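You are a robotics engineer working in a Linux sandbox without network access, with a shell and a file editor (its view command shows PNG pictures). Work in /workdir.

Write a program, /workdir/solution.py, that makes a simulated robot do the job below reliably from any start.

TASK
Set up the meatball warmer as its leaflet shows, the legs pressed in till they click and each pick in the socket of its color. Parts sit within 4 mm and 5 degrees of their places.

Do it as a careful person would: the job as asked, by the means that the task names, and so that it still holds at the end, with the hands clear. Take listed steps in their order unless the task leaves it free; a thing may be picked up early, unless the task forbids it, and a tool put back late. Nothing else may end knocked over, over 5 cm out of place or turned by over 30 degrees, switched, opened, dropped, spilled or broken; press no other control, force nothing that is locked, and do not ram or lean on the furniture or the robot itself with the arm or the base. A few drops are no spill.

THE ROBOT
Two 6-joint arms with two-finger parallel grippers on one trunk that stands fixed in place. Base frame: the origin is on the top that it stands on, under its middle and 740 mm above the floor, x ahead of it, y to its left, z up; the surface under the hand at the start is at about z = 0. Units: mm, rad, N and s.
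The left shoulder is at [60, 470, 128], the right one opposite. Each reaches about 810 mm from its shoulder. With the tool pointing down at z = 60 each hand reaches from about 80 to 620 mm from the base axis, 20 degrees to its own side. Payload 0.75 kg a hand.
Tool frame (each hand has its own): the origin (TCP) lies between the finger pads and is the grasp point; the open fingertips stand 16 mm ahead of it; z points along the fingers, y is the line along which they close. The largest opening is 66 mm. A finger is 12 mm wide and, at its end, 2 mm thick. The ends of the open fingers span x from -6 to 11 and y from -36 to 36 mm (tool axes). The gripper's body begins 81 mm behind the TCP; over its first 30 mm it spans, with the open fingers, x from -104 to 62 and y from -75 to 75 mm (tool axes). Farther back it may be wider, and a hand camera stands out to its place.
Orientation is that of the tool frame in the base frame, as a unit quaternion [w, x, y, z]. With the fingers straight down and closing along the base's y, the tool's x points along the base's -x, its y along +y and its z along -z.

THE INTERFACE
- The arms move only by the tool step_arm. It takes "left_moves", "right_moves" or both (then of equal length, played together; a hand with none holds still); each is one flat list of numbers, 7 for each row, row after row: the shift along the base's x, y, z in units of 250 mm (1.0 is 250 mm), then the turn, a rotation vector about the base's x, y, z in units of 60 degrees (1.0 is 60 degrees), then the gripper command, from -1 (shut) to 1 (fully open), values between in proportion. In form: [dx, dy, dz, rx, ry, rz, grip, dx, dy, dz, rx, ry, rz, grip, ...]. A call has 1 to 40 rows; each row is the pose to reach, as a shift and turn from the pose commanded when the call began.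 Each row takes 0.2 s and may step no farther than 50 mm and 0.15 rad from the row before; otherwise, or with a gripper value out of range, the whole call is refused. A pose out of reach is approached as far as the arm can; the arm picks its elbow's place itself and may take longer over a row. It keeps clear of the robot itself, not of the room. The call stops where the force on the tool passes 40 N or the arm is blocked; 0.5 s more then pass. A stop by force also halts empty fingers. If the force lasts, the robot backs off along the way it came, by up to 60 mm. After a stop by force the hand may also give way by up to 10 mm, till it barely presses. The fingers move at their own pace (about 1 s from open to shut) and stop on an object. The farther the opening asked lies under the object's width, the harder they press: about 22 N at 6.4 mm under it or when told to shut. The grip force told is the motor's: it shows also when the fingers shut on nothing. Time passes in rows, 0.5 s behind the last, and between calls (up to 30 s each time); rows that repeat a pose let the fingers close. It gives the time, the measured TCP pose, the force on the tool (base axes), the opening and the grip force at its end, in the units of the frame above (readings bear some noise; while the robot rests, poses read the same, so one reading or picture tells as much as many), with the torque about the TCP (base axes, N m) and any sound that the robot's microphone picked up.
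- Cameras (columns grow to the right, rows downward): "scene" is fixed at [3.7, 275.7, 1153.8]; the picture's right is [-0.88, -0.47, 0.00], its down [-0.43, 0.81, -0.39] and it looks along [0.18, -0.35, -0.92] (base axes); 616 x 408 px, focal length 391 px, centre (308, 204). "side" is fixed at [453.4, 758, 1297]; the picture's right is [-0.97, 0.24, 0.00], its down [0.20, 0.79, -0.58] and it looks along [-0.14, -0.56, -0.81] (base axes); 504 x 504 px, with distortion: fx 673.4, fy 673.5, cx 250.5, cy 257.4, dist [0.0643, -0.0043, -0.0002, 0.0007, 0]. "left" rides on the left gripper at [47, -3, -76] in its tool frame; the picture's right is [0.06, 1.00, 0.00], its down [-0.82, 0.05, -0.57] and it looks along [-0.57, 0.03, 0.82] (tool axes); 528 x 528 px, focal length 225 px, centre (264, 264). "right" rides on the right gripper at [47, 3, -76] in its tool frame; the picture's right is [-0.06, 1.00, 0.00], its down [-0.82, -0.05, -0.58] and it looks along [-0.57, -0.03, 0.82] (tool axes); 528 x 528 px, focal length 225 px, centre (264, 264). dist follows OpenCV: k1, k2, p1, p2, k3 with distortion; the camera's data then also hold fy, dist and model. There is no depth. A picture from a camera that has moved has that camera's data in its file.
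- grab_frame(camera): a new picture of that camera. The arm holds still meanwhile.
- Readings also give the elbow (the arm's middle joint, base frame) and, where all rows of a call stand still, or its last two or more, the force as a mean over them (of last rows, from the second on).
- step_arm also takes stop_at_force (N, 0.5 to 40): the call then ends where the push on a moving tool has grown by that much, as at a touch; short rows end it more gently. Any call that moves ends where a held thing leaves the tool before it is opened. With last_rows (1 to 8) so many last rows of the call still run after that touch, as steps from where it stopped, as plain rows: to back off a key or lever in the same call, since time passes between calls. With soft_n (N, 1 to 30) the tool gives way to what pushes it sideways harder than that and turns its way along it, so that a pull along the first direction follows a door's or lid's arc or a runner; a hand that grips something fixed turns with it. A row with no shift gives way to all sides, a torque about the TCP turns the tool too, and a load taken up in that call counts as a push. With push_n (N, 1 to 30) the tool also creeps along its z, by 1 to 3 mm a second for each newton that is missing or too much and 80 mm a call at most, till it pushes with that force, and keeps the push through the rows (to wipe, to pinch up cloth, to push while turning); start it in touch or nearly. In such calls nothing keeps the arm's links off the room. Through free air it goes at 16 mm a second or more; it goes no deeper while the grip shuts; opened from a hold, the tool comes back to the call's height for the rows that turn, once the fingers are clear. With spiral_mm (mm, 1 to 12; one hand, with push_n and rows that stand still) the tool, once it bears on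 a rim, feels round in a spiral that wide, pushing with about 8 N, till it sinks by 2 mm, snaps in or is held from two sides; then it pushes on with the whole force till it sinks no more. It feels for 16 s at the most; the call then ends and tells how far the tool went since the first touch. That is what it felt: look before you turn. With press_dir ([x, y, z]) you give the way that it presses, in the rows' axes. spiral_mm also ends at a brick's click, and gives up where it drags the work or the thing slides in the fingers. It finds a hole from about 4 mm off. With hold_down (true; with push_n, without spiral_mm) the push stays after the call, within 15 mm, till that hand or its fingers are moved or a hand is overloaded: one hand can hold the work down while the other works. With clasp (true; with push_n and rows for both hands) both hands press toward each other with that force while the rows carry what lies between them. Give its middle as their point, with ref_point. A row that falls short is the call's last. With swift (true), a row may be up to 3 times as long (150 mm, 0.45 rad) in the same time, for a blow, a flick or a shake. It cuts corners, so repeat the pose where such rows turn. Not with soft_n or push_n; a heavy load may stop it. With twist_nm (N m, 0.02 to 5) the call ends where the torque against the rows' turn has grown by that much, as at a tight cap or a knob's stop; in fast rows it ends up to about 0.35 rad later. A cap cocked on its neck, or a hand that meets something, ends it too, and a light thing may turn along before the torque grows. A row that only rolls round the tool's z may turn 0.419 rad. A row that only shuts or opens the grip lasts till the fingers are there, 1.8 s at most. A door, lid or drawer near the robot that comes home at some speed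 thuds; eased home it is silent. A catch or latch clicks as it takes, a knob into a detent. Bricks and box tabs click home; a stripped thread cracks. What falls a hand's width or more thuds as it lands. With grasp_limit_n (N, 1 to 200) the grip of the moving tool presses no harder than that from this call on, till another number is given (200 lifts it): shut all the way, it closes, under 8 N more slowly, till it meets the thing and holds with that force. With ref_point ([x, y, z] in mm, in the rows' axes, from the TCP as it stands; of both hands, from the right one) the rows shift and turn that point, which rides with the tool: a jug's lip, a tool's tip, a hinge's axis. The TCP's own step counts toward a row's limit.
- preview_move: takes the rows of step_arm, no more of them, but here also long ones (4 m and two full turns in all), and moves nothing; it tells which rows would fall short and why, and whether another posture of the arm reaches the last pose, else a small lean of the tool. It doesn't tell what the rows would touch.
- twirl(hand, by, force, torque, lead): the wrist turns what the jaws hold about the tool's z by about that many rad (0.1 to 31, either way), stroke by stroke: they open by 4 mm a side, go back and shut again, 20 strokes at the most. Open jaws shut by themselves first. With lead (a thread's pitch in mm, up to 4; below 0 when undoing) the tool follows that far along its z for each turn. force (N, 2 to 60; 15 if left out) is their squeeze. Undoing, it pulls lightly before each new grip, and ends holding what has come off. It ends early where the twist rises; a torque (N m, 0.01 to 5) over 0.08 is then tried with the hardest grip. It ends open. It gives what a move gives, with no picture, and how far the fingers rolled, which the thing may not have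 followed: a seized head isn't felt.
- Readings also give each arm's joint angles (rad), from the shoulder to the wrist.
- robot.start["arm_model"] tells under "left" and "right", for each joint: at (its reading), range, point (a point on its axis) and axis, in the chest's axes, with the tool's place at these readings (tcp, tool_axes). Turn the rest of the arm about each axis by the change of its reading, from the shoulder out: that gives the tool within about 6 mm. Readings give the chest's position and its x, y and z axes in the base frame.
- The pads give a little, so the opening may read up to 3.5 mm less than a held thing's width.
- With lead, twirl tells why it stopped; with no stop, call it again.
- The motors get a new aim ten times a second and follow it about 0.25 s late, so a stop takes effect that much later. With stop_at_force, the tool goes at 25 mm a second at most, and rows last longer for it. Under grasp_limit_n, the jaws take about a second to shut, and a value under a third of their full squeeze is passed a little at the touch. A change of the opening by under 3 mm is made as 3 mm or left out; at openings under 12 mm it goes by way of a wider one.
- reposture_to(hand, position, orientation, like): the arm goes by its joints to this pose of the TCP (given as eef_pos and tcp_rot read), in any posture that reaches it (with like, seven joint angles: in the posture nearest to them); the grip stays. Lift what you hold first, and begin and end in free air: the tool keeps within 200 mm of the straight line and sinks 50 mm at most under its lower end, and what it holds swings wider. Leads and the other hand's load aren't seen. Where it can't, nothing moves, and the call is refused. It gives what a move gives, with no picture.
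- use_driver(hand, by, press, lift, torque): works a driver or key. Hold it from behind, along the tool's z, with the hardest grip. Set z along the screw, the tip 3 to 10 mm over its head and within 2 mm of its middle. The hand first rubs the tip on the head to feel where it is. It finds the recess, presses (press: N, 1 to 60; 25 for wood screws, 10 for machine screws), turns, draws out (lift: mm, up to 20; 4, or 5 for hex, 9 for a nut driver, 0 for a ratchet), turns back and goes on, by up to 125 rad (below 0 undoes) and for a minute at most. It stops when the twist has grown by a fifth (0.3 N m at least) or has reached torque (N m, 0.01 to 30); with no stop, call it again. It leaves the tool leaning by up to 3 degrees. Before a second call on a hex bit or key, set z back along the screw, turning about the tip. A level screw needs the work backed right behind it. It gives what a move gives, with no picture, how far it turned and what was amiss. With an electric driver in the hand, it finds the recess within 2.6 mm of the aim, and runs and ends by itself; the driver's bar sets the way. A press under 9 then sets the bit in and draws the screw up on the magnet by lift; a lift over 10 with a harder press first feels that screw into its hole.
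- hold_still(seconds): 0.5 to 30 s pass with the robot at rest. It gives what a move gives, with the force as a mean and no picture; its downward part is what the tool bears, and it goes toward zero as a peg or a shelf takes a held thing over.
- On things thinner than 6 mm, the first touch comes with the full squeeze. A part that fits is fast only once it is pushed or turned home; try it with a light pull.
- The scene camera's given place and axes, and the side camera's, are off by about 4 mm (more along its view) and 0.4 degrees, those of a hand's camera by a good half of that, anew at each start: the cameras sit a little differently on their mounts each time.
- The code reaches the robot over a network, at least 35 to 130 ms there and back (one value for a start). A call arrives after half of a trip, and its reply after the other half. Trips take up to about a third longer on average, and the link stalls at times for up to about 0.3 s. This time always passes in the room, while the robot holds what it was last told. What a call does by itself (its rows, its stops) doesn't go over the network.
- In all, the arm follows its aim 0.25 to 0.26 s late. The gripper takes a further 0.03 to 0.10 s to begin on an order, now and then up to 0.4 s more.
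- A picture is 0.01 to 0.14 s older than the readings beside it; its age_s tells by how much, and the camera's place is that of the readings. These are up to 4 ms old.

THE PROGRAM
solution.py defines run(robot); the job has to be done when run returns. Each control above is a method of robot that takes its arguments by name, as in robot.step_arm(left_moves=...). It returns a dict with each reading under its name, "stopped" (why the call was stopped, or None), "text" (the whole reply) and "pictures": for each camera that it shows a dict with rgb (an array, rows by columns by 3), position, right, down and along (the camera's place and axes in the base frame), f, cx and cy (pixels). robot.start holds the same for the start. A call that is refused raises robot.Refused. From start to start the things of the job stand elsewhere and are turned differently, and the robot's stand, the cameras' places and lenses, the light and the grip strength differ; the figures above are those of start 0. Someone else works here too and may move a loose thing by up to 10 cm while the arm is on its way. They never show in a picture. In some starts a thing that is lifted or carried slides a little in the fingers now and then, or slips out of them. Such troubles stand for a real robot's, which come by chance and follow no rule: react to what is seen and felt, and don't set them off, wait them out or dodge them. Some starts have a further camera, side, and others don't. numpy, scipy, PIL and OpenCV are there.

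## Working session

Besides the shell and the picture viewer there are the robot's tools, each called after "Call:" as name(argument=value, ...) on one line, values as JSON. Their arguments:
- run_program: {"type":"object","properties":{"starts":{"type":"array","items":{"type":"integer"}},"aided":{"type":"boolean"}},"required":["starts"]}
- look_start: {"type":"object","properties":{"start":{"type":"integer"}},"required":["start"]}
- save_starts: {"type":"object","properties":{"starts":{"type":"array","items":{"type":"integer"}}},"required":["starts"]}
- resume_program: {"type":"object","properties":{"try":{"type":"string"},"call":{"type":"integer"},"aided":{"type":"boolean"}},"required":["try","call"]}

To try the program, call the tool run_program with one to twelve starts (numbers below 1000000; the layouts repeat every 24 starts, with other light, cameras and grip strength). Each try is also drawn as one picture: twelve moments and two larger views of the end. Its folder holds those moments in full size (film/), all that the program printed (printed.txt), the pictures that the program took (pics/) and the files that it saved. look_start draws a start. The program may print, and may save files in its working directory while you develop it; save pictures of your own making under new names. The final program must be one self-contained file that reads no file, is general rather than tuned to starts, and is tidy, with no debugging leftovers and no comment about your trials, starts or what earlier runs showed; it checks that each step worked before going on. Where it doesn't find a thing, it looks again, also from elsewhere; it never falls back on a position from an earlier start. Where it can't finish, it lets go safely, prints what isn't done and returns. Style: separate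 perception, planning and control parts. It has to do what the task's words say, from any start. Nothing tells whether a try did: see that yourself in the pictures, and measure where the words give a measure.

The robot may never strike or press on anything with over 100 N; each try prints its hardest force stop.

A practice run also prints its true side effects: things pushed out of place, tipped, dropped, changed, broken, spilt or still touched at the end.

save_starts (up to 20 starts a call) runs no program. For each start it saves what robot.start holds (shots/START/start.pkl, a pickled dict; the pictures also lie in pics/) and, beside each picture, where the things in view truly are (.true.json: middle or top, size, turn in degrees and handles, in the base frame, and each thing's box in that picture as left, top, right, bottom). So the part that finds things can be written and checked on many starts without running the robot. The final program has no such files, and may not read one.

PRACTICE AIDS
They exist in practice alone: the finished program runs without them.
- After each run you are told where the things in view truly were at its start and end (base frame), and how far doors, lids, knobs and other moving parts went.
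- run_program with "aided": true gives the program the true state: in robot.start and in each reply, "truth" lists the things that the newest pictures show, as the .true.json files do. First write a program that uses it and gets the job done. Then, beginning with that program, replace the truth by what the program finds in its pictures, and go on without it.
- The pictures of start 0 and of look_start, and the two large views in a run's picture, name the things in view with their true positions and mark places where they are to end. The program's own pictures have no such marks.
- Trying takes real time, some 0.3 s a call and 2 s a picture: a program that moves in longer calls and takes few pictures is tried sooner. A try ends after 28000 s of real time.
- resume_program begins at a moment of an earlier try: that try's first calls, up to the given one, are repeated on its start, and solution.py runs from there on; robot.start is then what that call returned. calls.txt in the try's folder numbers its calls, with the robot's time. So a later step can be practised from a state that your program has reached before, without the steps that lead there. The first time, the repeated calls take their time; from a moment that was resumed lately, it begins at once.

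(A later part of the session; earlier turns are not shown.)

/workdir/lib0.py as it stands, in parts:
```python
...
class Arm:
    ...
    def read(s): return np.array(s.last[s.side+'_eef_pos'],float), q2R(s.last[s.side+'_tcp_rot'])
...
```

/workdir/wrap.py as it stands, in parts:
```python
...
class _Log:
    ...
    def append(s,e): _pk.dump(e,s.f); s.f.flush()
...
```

View /workdir/runs/030_start4005/film.png

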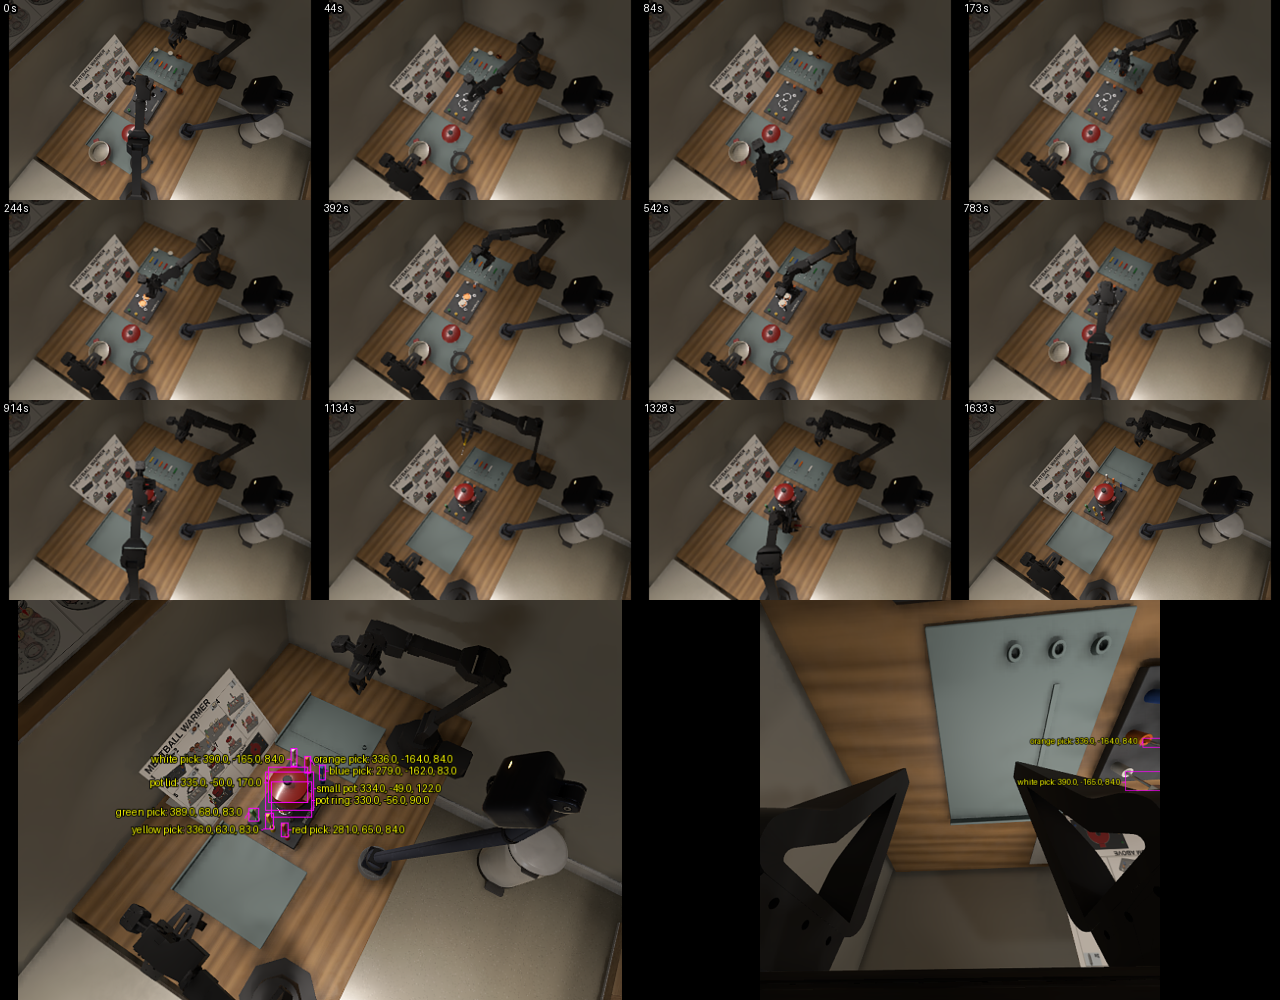

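```bash
cd /workdir; ls runs/030_start4005; for s in 0 1 2 3 4 5 6 7; do echo -n "400$s clicks: "; grep -c -i "click\|snap" runs/030_start400$s/calls.txt; done; grep -n -i "left the tool\|thud" runs/030_start400*/calls.txt | cut -c1-220; head -c 600 runs/030_start4005/calls.txt
```

```text
calls.txt
film
film.png
pics
printed.txt
solution.py
4000 clicks: 0
4001 clicks: 0
4002 clicks: 0
4003 clicks: 0
4004 clicks: 0
4005 clicks: 0
4006 clicks: 0
4007 clicks: 0
1 0.1 s grab_frame
2 1.0 s preview_move
3 2.0 s step_arm
4 2.2 s preview_move
5 5.8 s step_arm
6 5.9 s grab_frame
7 6.0 s preview_move
8 9.4 s step_arm
9 9.6 s grab_frame
10 9.8 s preview_move
11 11.4 s step_arm
12 11.5 s grab_frame
13 11.7 s preview_move
14 15.3 s step_arm
15 15.4 s grab_frame
16 15.5 s preview_move
17 17.7 s step_arm
18 17.8 s grab_frame
19 17.9 s preview_move
20 21.6 s step_arm
21 21.7 s grab_frame
22 21.8 s preview_move
23 23.2 s step_arm
24 23.3 s grab_frame
25 28.9 s preview_move
26 33.7 s step_arm
27 33.9 s preview_move
28 37.7 s step_arm
29 37.8 s grab_frame
30 38.0 s # notes
```

Call:
run_program(starts=[4008,4009,4010,4011,4012,4013,4014,4015], aided=false)

```text
start 4008: the program ran to its end; ended at 1431 s after 952 calls; force stops 0; side effects: none; picture: runs/031_start4008/film.png
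truly, at the start (base frame, mm): candle cup middle [122.0, -248.0, 7.0], turned -115.0 degrees; tea light middle [393.0, -476.0, 21.0], turned -21.0 degrees; candle cup middle [309.0, -440.0, 17.0], turned 90.0 degrees; tea light middle [458.0, -472.0, 21.0], turned -166.0 degrees; pot ring middle [239.0, 340.0, 15.0], turned -67.0 degrees; small pot middle [434.0, 280.0, 45.0], turned -90.0 degrees; pot lid middle [314.0, 180.0, 31.0], turned 90.0 degrees; green pick middle [274.0, -323.0, 16.0], turned -101.0 degrees; white pick middle [314.0, -323.0, 16.0], turned -101.0 degrees; red pick middle [354.0, -323.0, 16.0], turned -101.0 degrees; orange pick middle [394.0, -323.0, 16.0], turned -101.0 degrees; blue pick middle [434.0, -323.0, 16.0], turned -101.0 degrees; yellow pick middle [474.0, -323.0, 16.0], turned -101.0 degrees; leg middle [219.0, -255.0, 46.0], turned 90.0 degrees; leg middle [219.0, -310.0, 46.0], turned 90.0 degrees; leg middle [219.0, -365.0, 46.0], turned 90.0 degrees
truly, at the end (base frame, mm): candle cup middle [342.0, -22.0, 28.0], turned -154.0 degrees; tea light middle [343.0, -76.0, 36.0], turned 46.0 degrees; candle cup middle [343.0, -76.0, 28.0], turned 147.0 degrees; tea light middle [342.0, -21.0, 36.0], turned -81.0 degrees; pot ring middle [330.0, -56.0, 90.0], turned 150.0 degrees; small pot middle [334.0, -49.0, 122.0], turned 178.0 degrees; pot lid middle [335.0, -49.0, 170.0], turned 150.0 degrees; green pick middle [389.0, 67.0, 84.0], turned 92.0 degrees; white pick middle [388.0, -168.0, 83.0], turned -91.0 degrees; red pick middle [281.0, 66.0, 83.0], turned 91.0 degrees; orange pick middle [335.0, -164.0, 84.0], turned -92.0 degrees; blue pick middle [281.0, -164.0, 84.0], turned -91.0 degrees; yellow pick middle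 [335.0, 64.0, 84.0], turned 89.0 degrees; leg middle [301.0, 7.0, 58.0], turned 136.0 degrees; leg middle [400.0, -50.0, 58.0], turned 77.0 degrees; leg middle [301.0, -107.0, 58.0], turned 118.0 degrees
The warmer is set up.

start 4009: the program ran to its end; ended at 1607 s after 1009 calls; force stops 0; side effects: none; picture: runs/031_start4009/film.png
truly, at the start (base frame, mm): candle cup middle [215.0, -489.0, 14.0], turned 105.0 degrees; tea light middle [384.0, -440.0, 21.0], turned 90.0 degrees; candle cup middle [309.0, -440.0, 17.0], turned 90.0 degrees; tea light middle [456.0, -440.0, 21.0], turned 90.0 degrees; pot ring middle [233.0, 342.0, 15.0], turned -82.0 degrees; small pot middle [402.0, 338.0, 45.0], turned -82.0 degrees; pot lid middle [298.0, 222.0, 31.0], turned 98.0 degrees; green pick middle [274.0, -323.0, 16.0], turned -103.0 degrees; white pick middle [314.0, -323.0, 16.0], turned -103.0 degrees; red pick middle [354.0, -323.0, 16.0], turned -103.0 degrees; orange pick middle [394.0, -323.0, 16.0], turned -103.0 degrees; blue pick middle [434.0, -323.0, 16.0], turned -103.0 degrees; yellow pick middle [474.0, -323.0, 16.0], turned -103.0 degrees; leg middle [219.0, -255.0, 46.0], turned 90.0 degrees; leg middle [219.0, -310.0, 46.0], turned 90.0 degrees; leg middle [219.0, -365.0, 46.0], turned 90.0 degrees
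truly, at the end (base frame, mm): candle cup middle [342.0, -76.0, 28.0], turned -61.0 degrees; tea light middle [342.0, -76.0, 36.0], turned 150.0 degrees; candle cup middle [341.0, -23.0, 28.0], turned -166.0 degrees; tea light middle [341.0, -22.0, 36.0], turned -178.0 degrees; pot ring middle [331.0, -57.0, 90.0], turned 150.0 degrees; small pot middle [334.0, -51.0, 122.0], turned 179.0 degrees; pot lid middle [335.0, -52.0, 170.0], turned 166.0 degrees; green pick middle [391.0, 67.0, 83.0], turned 89.0 degrees; white pick middle [387.0, -167.0, 83.0], turned -90.0 degrees; red pick middle [281.0, 66.0, 84.0], turned 92.0 degrees; orange pick middle [336.0, -167.0, 83.0], turned -89.0 degrees; blue pick middle [280.0, -163.0, 83.0], turned -93.0 degrees; yellow pick middle [334.0, 68.0, 83.0], turned 90.0 degrees; leg middle [301.0, 7.0, 58.0], turned 124.0 degrees; leg middle [400.0, -50.0, 58.0], turned 82.0 degrees; leg middle [301.0, -107.0, 58.0], turned 112.0 degrees
Trying again, as the right arm was stopped (out of reach).
The warmer is set up.

start 4010: the program ran to its end; ended at 1433 s after 957 calls; force stops 0; side effects: none; picture: runs/031_start4010/film.png
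truly, at the start (base frame, mm): candle cup middle [236.0, -487.0, 15.0], turned 35.0 degrees; tea light middle [384.0, -440.0, 21.0], turned 90.0 degrees; candle cup middle [309.0, -440.0, 17.0], turned 90.0 degrees; tea light middle [487.0, -464.0, 21.0], turned 150.0 degrees; pot ring middle [254.0, 391.0, 13.0], turned -46.0 degrees; small pot middle [434.0, 280.0, 45.0], turned -90.0 degrees; pot lid middle [314.0, 180.0, 31.0], turned 90.0 degrees; green pick middle [274.0, -323.0, 16.0], turned -102.0 degrees; white pick middle [314.0, -323.0, 16.0], turned -102.0 degrees; red pick middle [354.0, -323.0, 16.0], turned -102.0 degrees; orange pick middle [394.0, -323.0, 16.0], turned -102.0 degrees; blue pick middle [434.0, -323.0, 16.0], turned -102.0 degrees; yellow pick middle [474.0, -323.0, 16.0], turned -102.0 degrees; leg middle [219.0, -255.0, 46.0], turned 90.0 degrees; leg middle [219.0, -310.0, 46.0], turned 90.0 degrees; leg middle [219.0, -365.0, 46.0], turned 90.0 degrees
truly, at the end (base frame, mm): candle cup middle [342.0, -22.0, 28.0], turned -124.0 degrees; tea light middle [342.0, -21.0, 36.0], turned 144.0 degrees; candle cup middle [343.0, -77.0, 28.0], turned 136.0 degrees; tea light middle [343.0, -76.0, 36.0], turned -150.0 degrees; pot ring middle [329.0, -43.0, 90.0], turned 30.0 degrees; small pot middle [333.0, -51.0, 122.0], turned 178.0 degrees; pot lid middle [333.0, -50.0, 170.0], turned 149.0 degrees; green pick middle [391.0, 67.0, 83.0], turned 90.0 degrees; white pick middle [387.0, -166.0, 83.0], turned -90.0 degrees; red pick middle [281.0, 67.0, 83.0], turned 91.0 degrees; orange pick middle [336.0, -166.0, 84.0], turned -90.0 degrees; blue pick middle [280.0, -163.0, 83.0], turned -90.0 degrees; yellow pick middle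 [335.0, 67.0, 84.0], turned 90.0 degrees; leg middle [301.0, -107.0, 58.0], turned 91.0 degrees; leg middle [301.0, 7.0, 58.0], turned 153.0 degrees; leg middle [400.0, -50.0, 58.0], turned 103.0 degrees
The warmer is set up.

start 4011: the program ran to its end; ended at 1562 s after 1021 calls; force stops 0; side effects: none; picture: runs/031_start4011/film.png
truly, at the start (base frame, mm): candle cup middle [150.0, -305.0, 13.0], turned -107.0 degrees; tea light middle [373.0, -434.0, 21.0], turned 93.0 degrees; candle cup middle [298.0, -438.0, 17.0], turned 93.0 degrees; tea light middle [460.0, -455.0, 21.0], turned 61.0 degrees; pot ring middle [233.0, 402.0, 12.0], turned -19.0 degrees; small pot middle [411.0, 291.0, 45.0], turned -88.0 degrees; pot lid middle [295.0, 186.0, 31.0], turned 92.0 degrees; green pick middle [257.0, -322.0, 16.0], turned -101.0 degrees; white pick middle [297.0, -320.0, 16.0], turned -101.0 degrees; red pick middle [337.0, -318.0, 16.0], turned -101.0 degrees; orange pick middle [377.0, -316.0, 16.0], turned -101.0 degrees; blue pick middle [417.0, -314.0, 16.0], turned -101.0 degrees; yellow pick middle [457.0, -312.0, 16.0], turned -101.0 degrees; leg middle [199.0, -257.0, 46.0], turned 93.0 degrees; leg middle [202.0, -312.0, 46.0], turned 93.0 degrees; leg middle [204.0, -367.0, 46.0], turned 93.0 degrees
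truly, at the end (base frame, mm): candle cup middle [342.0, -76.0, 28.0], turned 140.0 degrees; tea light middle [342.0, -22.0, 36.0], turned -178.0 degrees; candle cup middle [343.0, -22.0, 28.0], turned -169.0 degrees; tea light middle [342.0, -76.0, 36.0], turned 116.0 degrees; pot ring middle [331.0, -43.0, 90.0], turned 30.0 degrees; small pot middle [335.0, -51.0, 122.0], turned -179.0 degrees; pot lid middle [335.0, -52.0, 170.0], turned 137.0 degrees; green pick middle [388.0, 66.0, 84.0], turned 93.0 degrees; white pick middle [388.0, -167.0, 83.0], turned -89.0 degrees; red pick middle [277.0, 65.0, 84.0], turned 92.0 degrees; orange pick middle [335.0, -164.0, 84.0], turned -91.0 degrees; blue pick middle [277.0, -163.0, 83.0], turned -90.0 degrees; yellow pick middle [333.0, 66.0, 84.0], turned 92.0 degrees; leg middle [301.0, 7.0, 58.0], turned 139.0 degrees; leg middle [400.0, -50.0, 58.0], turned 78.0 degrees; leg middle [301.0, -107.0, 58.0], turned -111.0 degrees
The warmer is set up.

start 4012: the program ran to its end; ended at 1564 s after 1022 calls; force stops 0; side effects: none; picture: runs/031_start4012/film.png
truly, at the start (base frame, mm): candle cup middle [191.0, -435.0, 15.0], turned 168.0 degrees; tea light middle [367.0, -389.0, 21.0], turned 12.0 degrees; candle cup middle [305.0, -389.0, 17.0], turned 89.0 degrees; tea light middle [452.0, -391.0, 21.0], turned 89.0 degrees; pot ring middle [241.0, 437.0, 13.0], turned 38.0 degrees; small pot middle [434.0, 330.0, 45.0], turned -90.0 degrees; pot lid middle [314.0, 230.0, 31.0], turned 90.0 degrees; green pick middle [271.0, -271.0, 16.0], turned -104.0 degrees; white pick middle [311.0, -272.0, 16.0], turned -104.0 degrees; red pick middle [351.0, -272.0, 16.0], turned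 -104.0 degrees; orange pick middle [391.0, -273.0, 16.0], turned -104.0 degrees; blue pick middle [431.0, -273.0, 16.0], turned -104.0 degrees; yellow pick middle [471.0, -274.0, 16.0], turned -104.0 degrees; leg middle [217.0, -203.0, 46.0], turned 89.0 degrees; leg middle [217.0, -258.0, 46.0], turned 89.0 degrees; leg middle [216.0, -313.0, 46.0], turned 89.0 degrees
truly, at the end (base frame, mm): candle cup middle [342.0, 26.0, 28.0], turned 156.0 degrees; tea light middle [341.0, -28.0, 36.0], turned 67.0 degrees; candle cup middle [342.0, -27.0, 28.0], turned 137.0 degrees; tea light middle [342.0, 26.0, 36.0], turned 127.0 degrees; pot ring middle [342.0, 0.0, 90.0], turned -90.0 degrees; small pot middle [336.0, 0.0, 122.0], turned -180.0 degrees; pot lid middle [335.0, 0.0, 170.0], turned 149.0 degrees; green pick middle [389.0, 118.0, 83.0], turned 90.0 degrees; white pick middle [391.0, -116.0, 83.0], turned -89.0 degrees; red pick middle [280.0, 114.0, 84.0], turned 90.0 degrees; orange pick middle [333.0, -117.0, 83.0], turned -91.0 degrees; blue pick middle [279.0, -116.0, 84.0], turned -90.0 degrees; yellow pick middle [335.0, 118.0, 83.0], turned 90.0 degrees; leg middle [301.0, 57.0, 58.0], turned 105.0 degrees; leg middle [400.0, 0.0, 58.0], turned 42.0 degrees; leg middle [301.0, -57.0, 58.0], turned 26.0 degrees
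Trying again, as the candle cup has been moved.
Trying again, as no grasp takes the red pick to its place.
The warmer is set up.

start 4013: the program ran to its end; ended at 1427 s after 995 calls; force stops 0; side effects: none; picture: runs/031_start4013/film.png
truly, at the start (base frame, mm): candle cup middle [141.0, -361.0, 7.0], turned -178.0 degrees; tea light middle [384.0, -440.0, 21.0], turned 90.0 degrees; candle cup middle [301.0, -478.0, 17.0], turned -53.0 degrees; tea light middle [462.0, -462.0, 21.0], turned -60.0 degrees; pot ring middle [235.0, 363.0, 15.0], turned 12.0 degrees; small pot middle [415.0, 375.0, 45.0], turned 84.0 degrees; pot lid middle [298.0, 202.0, 31.0], turned 90.0 degrees; green pick middle [274.0, -323.0, 16.0], turned -101.0 degrees; white pick middle [314.0, -323.0, 16.0], turned -101.0 degrees; red pick middle [354.0, -323.0, 16.0], turned -101.0 degrees; orange pick middle [394.0, -323.0, 16.0], turned -101.0 degrees; blue pick middle [434.0, -323.0, 16.0], turned -101.0 degrees; yellow pick middle [474.0, -323.0, 16.0], turned -101.0 degrees; leg middle [219.0, -255.0, 46.0], turned 90.0 degrees; leg middle [219.0, -310.0, 46.0], turned 90.0 degrees; leg middle [219.0, -365.0, 46.0], turned 90.0 degrees
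truly, at the end (base frame, mm): candle cup middle [342.0, -22.0, 28.0], turned -121.0 degrees; tea light middle [342.0, -22.0, 36.0], turned 147.0 degrees; candle cup middle [342.0, -76.0, 28.0], turned 7.0 degrees; tea light middle [342.0, -77.0, 36.0], turned -3.0 degrees; pot ring middle [342.0, -50.0, 90.0], turned -90.0 degrees; small pot middle [334.0, -50.0, 122.0], turned 0.0 degrees; pot lid middle [334.0, -51.0, 170.0], turned 148.0 degrees; green pick middle [390.0, 63.0, 83.0], turned 90.0 degrees; white pick middle [390.0, -167.0, 84.0], turned -90.0 degrees; red pick middle [277.0, 67.0, 83.0], turned 91.0 degrees; orange pick middle [334.0, -163.0, 84.0], turned -89.0 degrees; blue pick middle [277.0, -166.0, 83.0], turned -89.0 degrees; yellow pick middle [337.0, 66.0, 83.0], turned 90.0 degrees; leg middle [400.0, -50.0, 58.0], turned 79.0 degrees; leg middle [301.0, 7.0, 58.0], turned 137.0 degrees; leg middle [301.0, -107.0, 58.0], turned 121.0 degrees
The warmer is set up.

start 4014: the program ran to its end; ended at 1486 s after 1038 calls; force stops 0; side effects: none; picture: runs/031_start4014/film.png
truly, at the start (base frame, mm): candle cup middle [128.0, -359.0, 7.0], turned 95.0 degrees; tea light middle [384.0, -440.0, 21.0], turned 90.0 degrees; candle cup middle [309.0, -440.0, 17.0], turned 90.0 degrees; tea light middle [481.0, -435.0, 21.0], turned -142.0 degrees; pot ring middle [229.0, 375.0, 15.0], turned 164.0 degrees; small pot middle [418.0, 306.0, 45.0], turned -88.0 degrees; pot lid middle [301.0, 203.0, 31.0], turned 92.0 degrees; green pick middle [274.0, -322.0, 16.0], turned -101.0 degrees; white pick middle [314.0, -322.0, 16.0], turned -101.0 degrees; red pick middle [354.0, -322.0, 16.0], turned -101.0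 degrees; orange pick middle [394.0, -322.0, 16.0], turned -101.0 degrees; blue pick middle [434.0, -322.0, 16.0], turned -101.0 degrees; yellow pick middle [474.0, -322.0, 16.0], turned -101.0 degrees; leg middle [219.0, -255.0, 46.0], turned 90.0 degrees; leg middle [219.0, -310.0, 46.0], turned 90.0 degrees; leg middle [219.0, -365.0, 46.0], turned 90.0 degrees
truly, at the end (base frame, mm): candle cup middle [342.0, -76.0, 28.0], turned 88.0 degrees; tea light middle [342.0, -22.0, 36.0], turned 145.0 degrees; candle cup middle [342.0, -22.0, 28.0], turned -171.0 degrees; tea light middle [341.0, -76.0, 36.0], turned -88.0 degrees; pot ring middle [330.0, -57.0, 90.0], turned 150.0 degrees; small pot middle [334.0, -50.0, 122.0], turned 178.0 degrees; pot lid middle [334.0, -50.0, 170.0], turned 133.0 degrees; green pick middle [391.0, 67.0, 83.0], turned 90.0 degrees; white pick middle [390.0, -167.0, 83.0], turned -90.0 degrees; red pick middle [280.0, 64.0, 84.0], turned 90.0 degrees; orange pick middle [334.0, -168.0, 83.0], turned -90.0 degrees; blue pick middle [278.0, -167.0, 83.0], turned -90.0 degrees; yellow pick middle [336.0, 67.0, 83.0], turned 90.0 degrees; leg middle [400.0, -50.0, 58.0], turned 83.0 degrees; leg middle [301.0, -107.0, 58.0], turned 103.0 degrees; leg middle [301.0, 7.0, 58.0], turned 115.0 degrees
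Trying again, as the tea light has been moved.
The warmer is set up.

start 4015: the program ran to its end; ended at 1570 s after 1012 calls; force stops 0; side effects: none; picture: runs/031_start4015/film.png
truly, at the start (base frame, mm): candle cup middle [129.0, -340.0, 7.0], turned 2.0 degrees; tea light middle [394.0, -487.0, 18.0], turned -170.0 degrees; candle cup middle [321.0, -478.0, 17.0], turned 100.0 degrees; tea light middle [487.0, -454.0, 21.0], turned 128.0 degrees; pot ring middle [233.0, 364.0, 15.0], turned -172.0 degrees; small pot middle [415.0, 280.0, 45.0], turned -89.0 degrees; pot lid middle [296.0, 179.0, 31.0], turned 91.0 degrees; green pick middle [274.0, -322.0, 16.0], turned -100.0 degrees; white pick middle [314.0, -322.0, 16.0], turned -100.0 degrees; red pick middle [354.0, -322.0, 16.0], turned -100.0 degrees; orange pick middle [394.0, -322.0, 16.0], turned -100.0 degrees; blue pick middle [434.0, -322.0, 16.0], turned -100.0 degrees; yellow pick middle [474.0, -322.0, 16.0], turned -100.0 degrees; leg middle [219.0, -255.0, 46.0], turned 90.0 degrees; leg middle [219.0, -310.0, 46.0], turned 90.0 degrees; leg middle [219.0, -365.0, 46.0], turned 90.0 degrees
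truly, at the end (base frame, mm): candle cup middle [342.0, -23.0, 28.0], turned 94.0 degrees; tea light middle [343.0, -76.0, 36.0], turned -61.0 degrees; candle cup middle [342.0, -76.0, 28.0], turned 160.0 degrees; tea light middle [342.0, -24.0, 36.0], turned -173.0 degrees; pot ring middle [343.0, -50.0, 90.0], turned -90.0 degrees; small pot middle [335.0, -52.0, 122.0], turned -180.0 degrees; pot lid middle [335.0, -52.0, 170.0], turned 159.0 degrees; green pick middle [391.0, 66.0, 84.0], turned 90.0 degrees; white pick middle [388.0, -165.0, 84.0], turned -90.0 degrees; red pick middle [281.0, 64.0, 84.0], turned 90.0 degrees; orange pick middle [336.0, -163.0, 83.0], turned -91.0 degrees; blue pick middle [277.0, -167.0, 83.0], turned -90.0 degrees; yellow pick middle [334.0, 68.0, 83.0], turned 90.0 degrees; leg middle [400.0, -50.0, 58.0], turned 75.0 degrees; leg middle [301.0, 7.0, 58.0], turned 135.0 degrees; leg middle [301.0, -107.0, 58.0], turned 115.0 degrees
The warmer is set up.
```

```bash
cd /workdir; cmp solution.py solution_030.py && echo same; sed -n 1,32p solution.py; grep -n "open(\|np.load\|pickle\|imread\|imwrite\|time\.\|print(" solution.py; grep -n -i "#.*\(trial\|earlier\|start [0-9]\|run [0-9]\|debug\|todo\)" solution.py; python3 - <<'E'
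import ast,re
s=open('solution.py').read(); t=ast.parse(s)
names=set()
for n in ast.walk(t):
    if isinstance(n,(ast.FunctionDef,ast.ClassDef)): names.add(n.name)
    elif isinstance(n,ast.Name) and isinstance(n.ctx,ast.Store) and n.id.isupper(): names.add(n.id)
    elif isinstance(n,ast.alias): names.add(n.asname or n.name)
print('unused:',[n for n in names if len(re.findall(r'\b'+n+r'\b',s))<2])
E
ls runs/031_start4012/pics | tail -5
```

```text
same
"""Sets up the meatball warmer: cups, tea lights, legs, ring, pot, lid and picks, in that order.

Both arms are first calibrated against the warmer's board. Every part is then found by fitting a
model of its edges to the hand cameras' pictures, taken with a planned grasp, measured again in
the fingers, set into its place and checked there.

Lengths are in mm. A pose is a 4 x 4 matrix; a twist is a shift followed by a rotation vector.
"""
from collections import Counter
from contextlib import suppress
from dataclasses import dataclass, field, replace
from functools import cached_property, partial
from itertools import chain, cycle, islice, product

import cv2
import numpy as np
from scipy.optimize import least_squares, linear_sum_assignment
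from scipy.spatial.transform import Rotation

# --------------------------------------------------------------------------------------------
# Geometry and kinematics
# --------------------------------------------------------------------------------------------

DEG = np.pi / 180
UP = np.array([0.0, 0.0, 1.0])
DOWN = np.diag([-1.0, 1.0, -1.0])


def rot_y(angle):
    c, s = np.cos(angle), np.sin(angle)
    return np.array([[c, 0, s], [0, 1.0, 0], [-s, 0, c]])

2021:                print(f"Trying again, as {trouble}.")
2066:        print(f"Stopping, as {trouble}.")
2070:    print(f"Not done, as not in place: {', '.join(missing)}." if missing else "The warmer is set up.")
unused: ['__str__']
988_right.png
992_right.json
992_right.png
995_right.json
995_right.png
```

```bash
cd /workdir; python3 - <<'E'
import glob,cv2,numpy as np,os
rows=[]
for r in ('031_start4012','031_start4009'):
    P=sorted(glob.glob(f'runs/{r}/pics/*_*.png'),key=lambda p:int(os.path.basename(p).split('_')[0]))[-4:]
    rows.append(np.hstack([cv2.imread(p)[20:380,84:444] for p in P]))
cv2.imwrite('tmp/m.png',np.vstack(rows))
E
```

```text
(no output)
```

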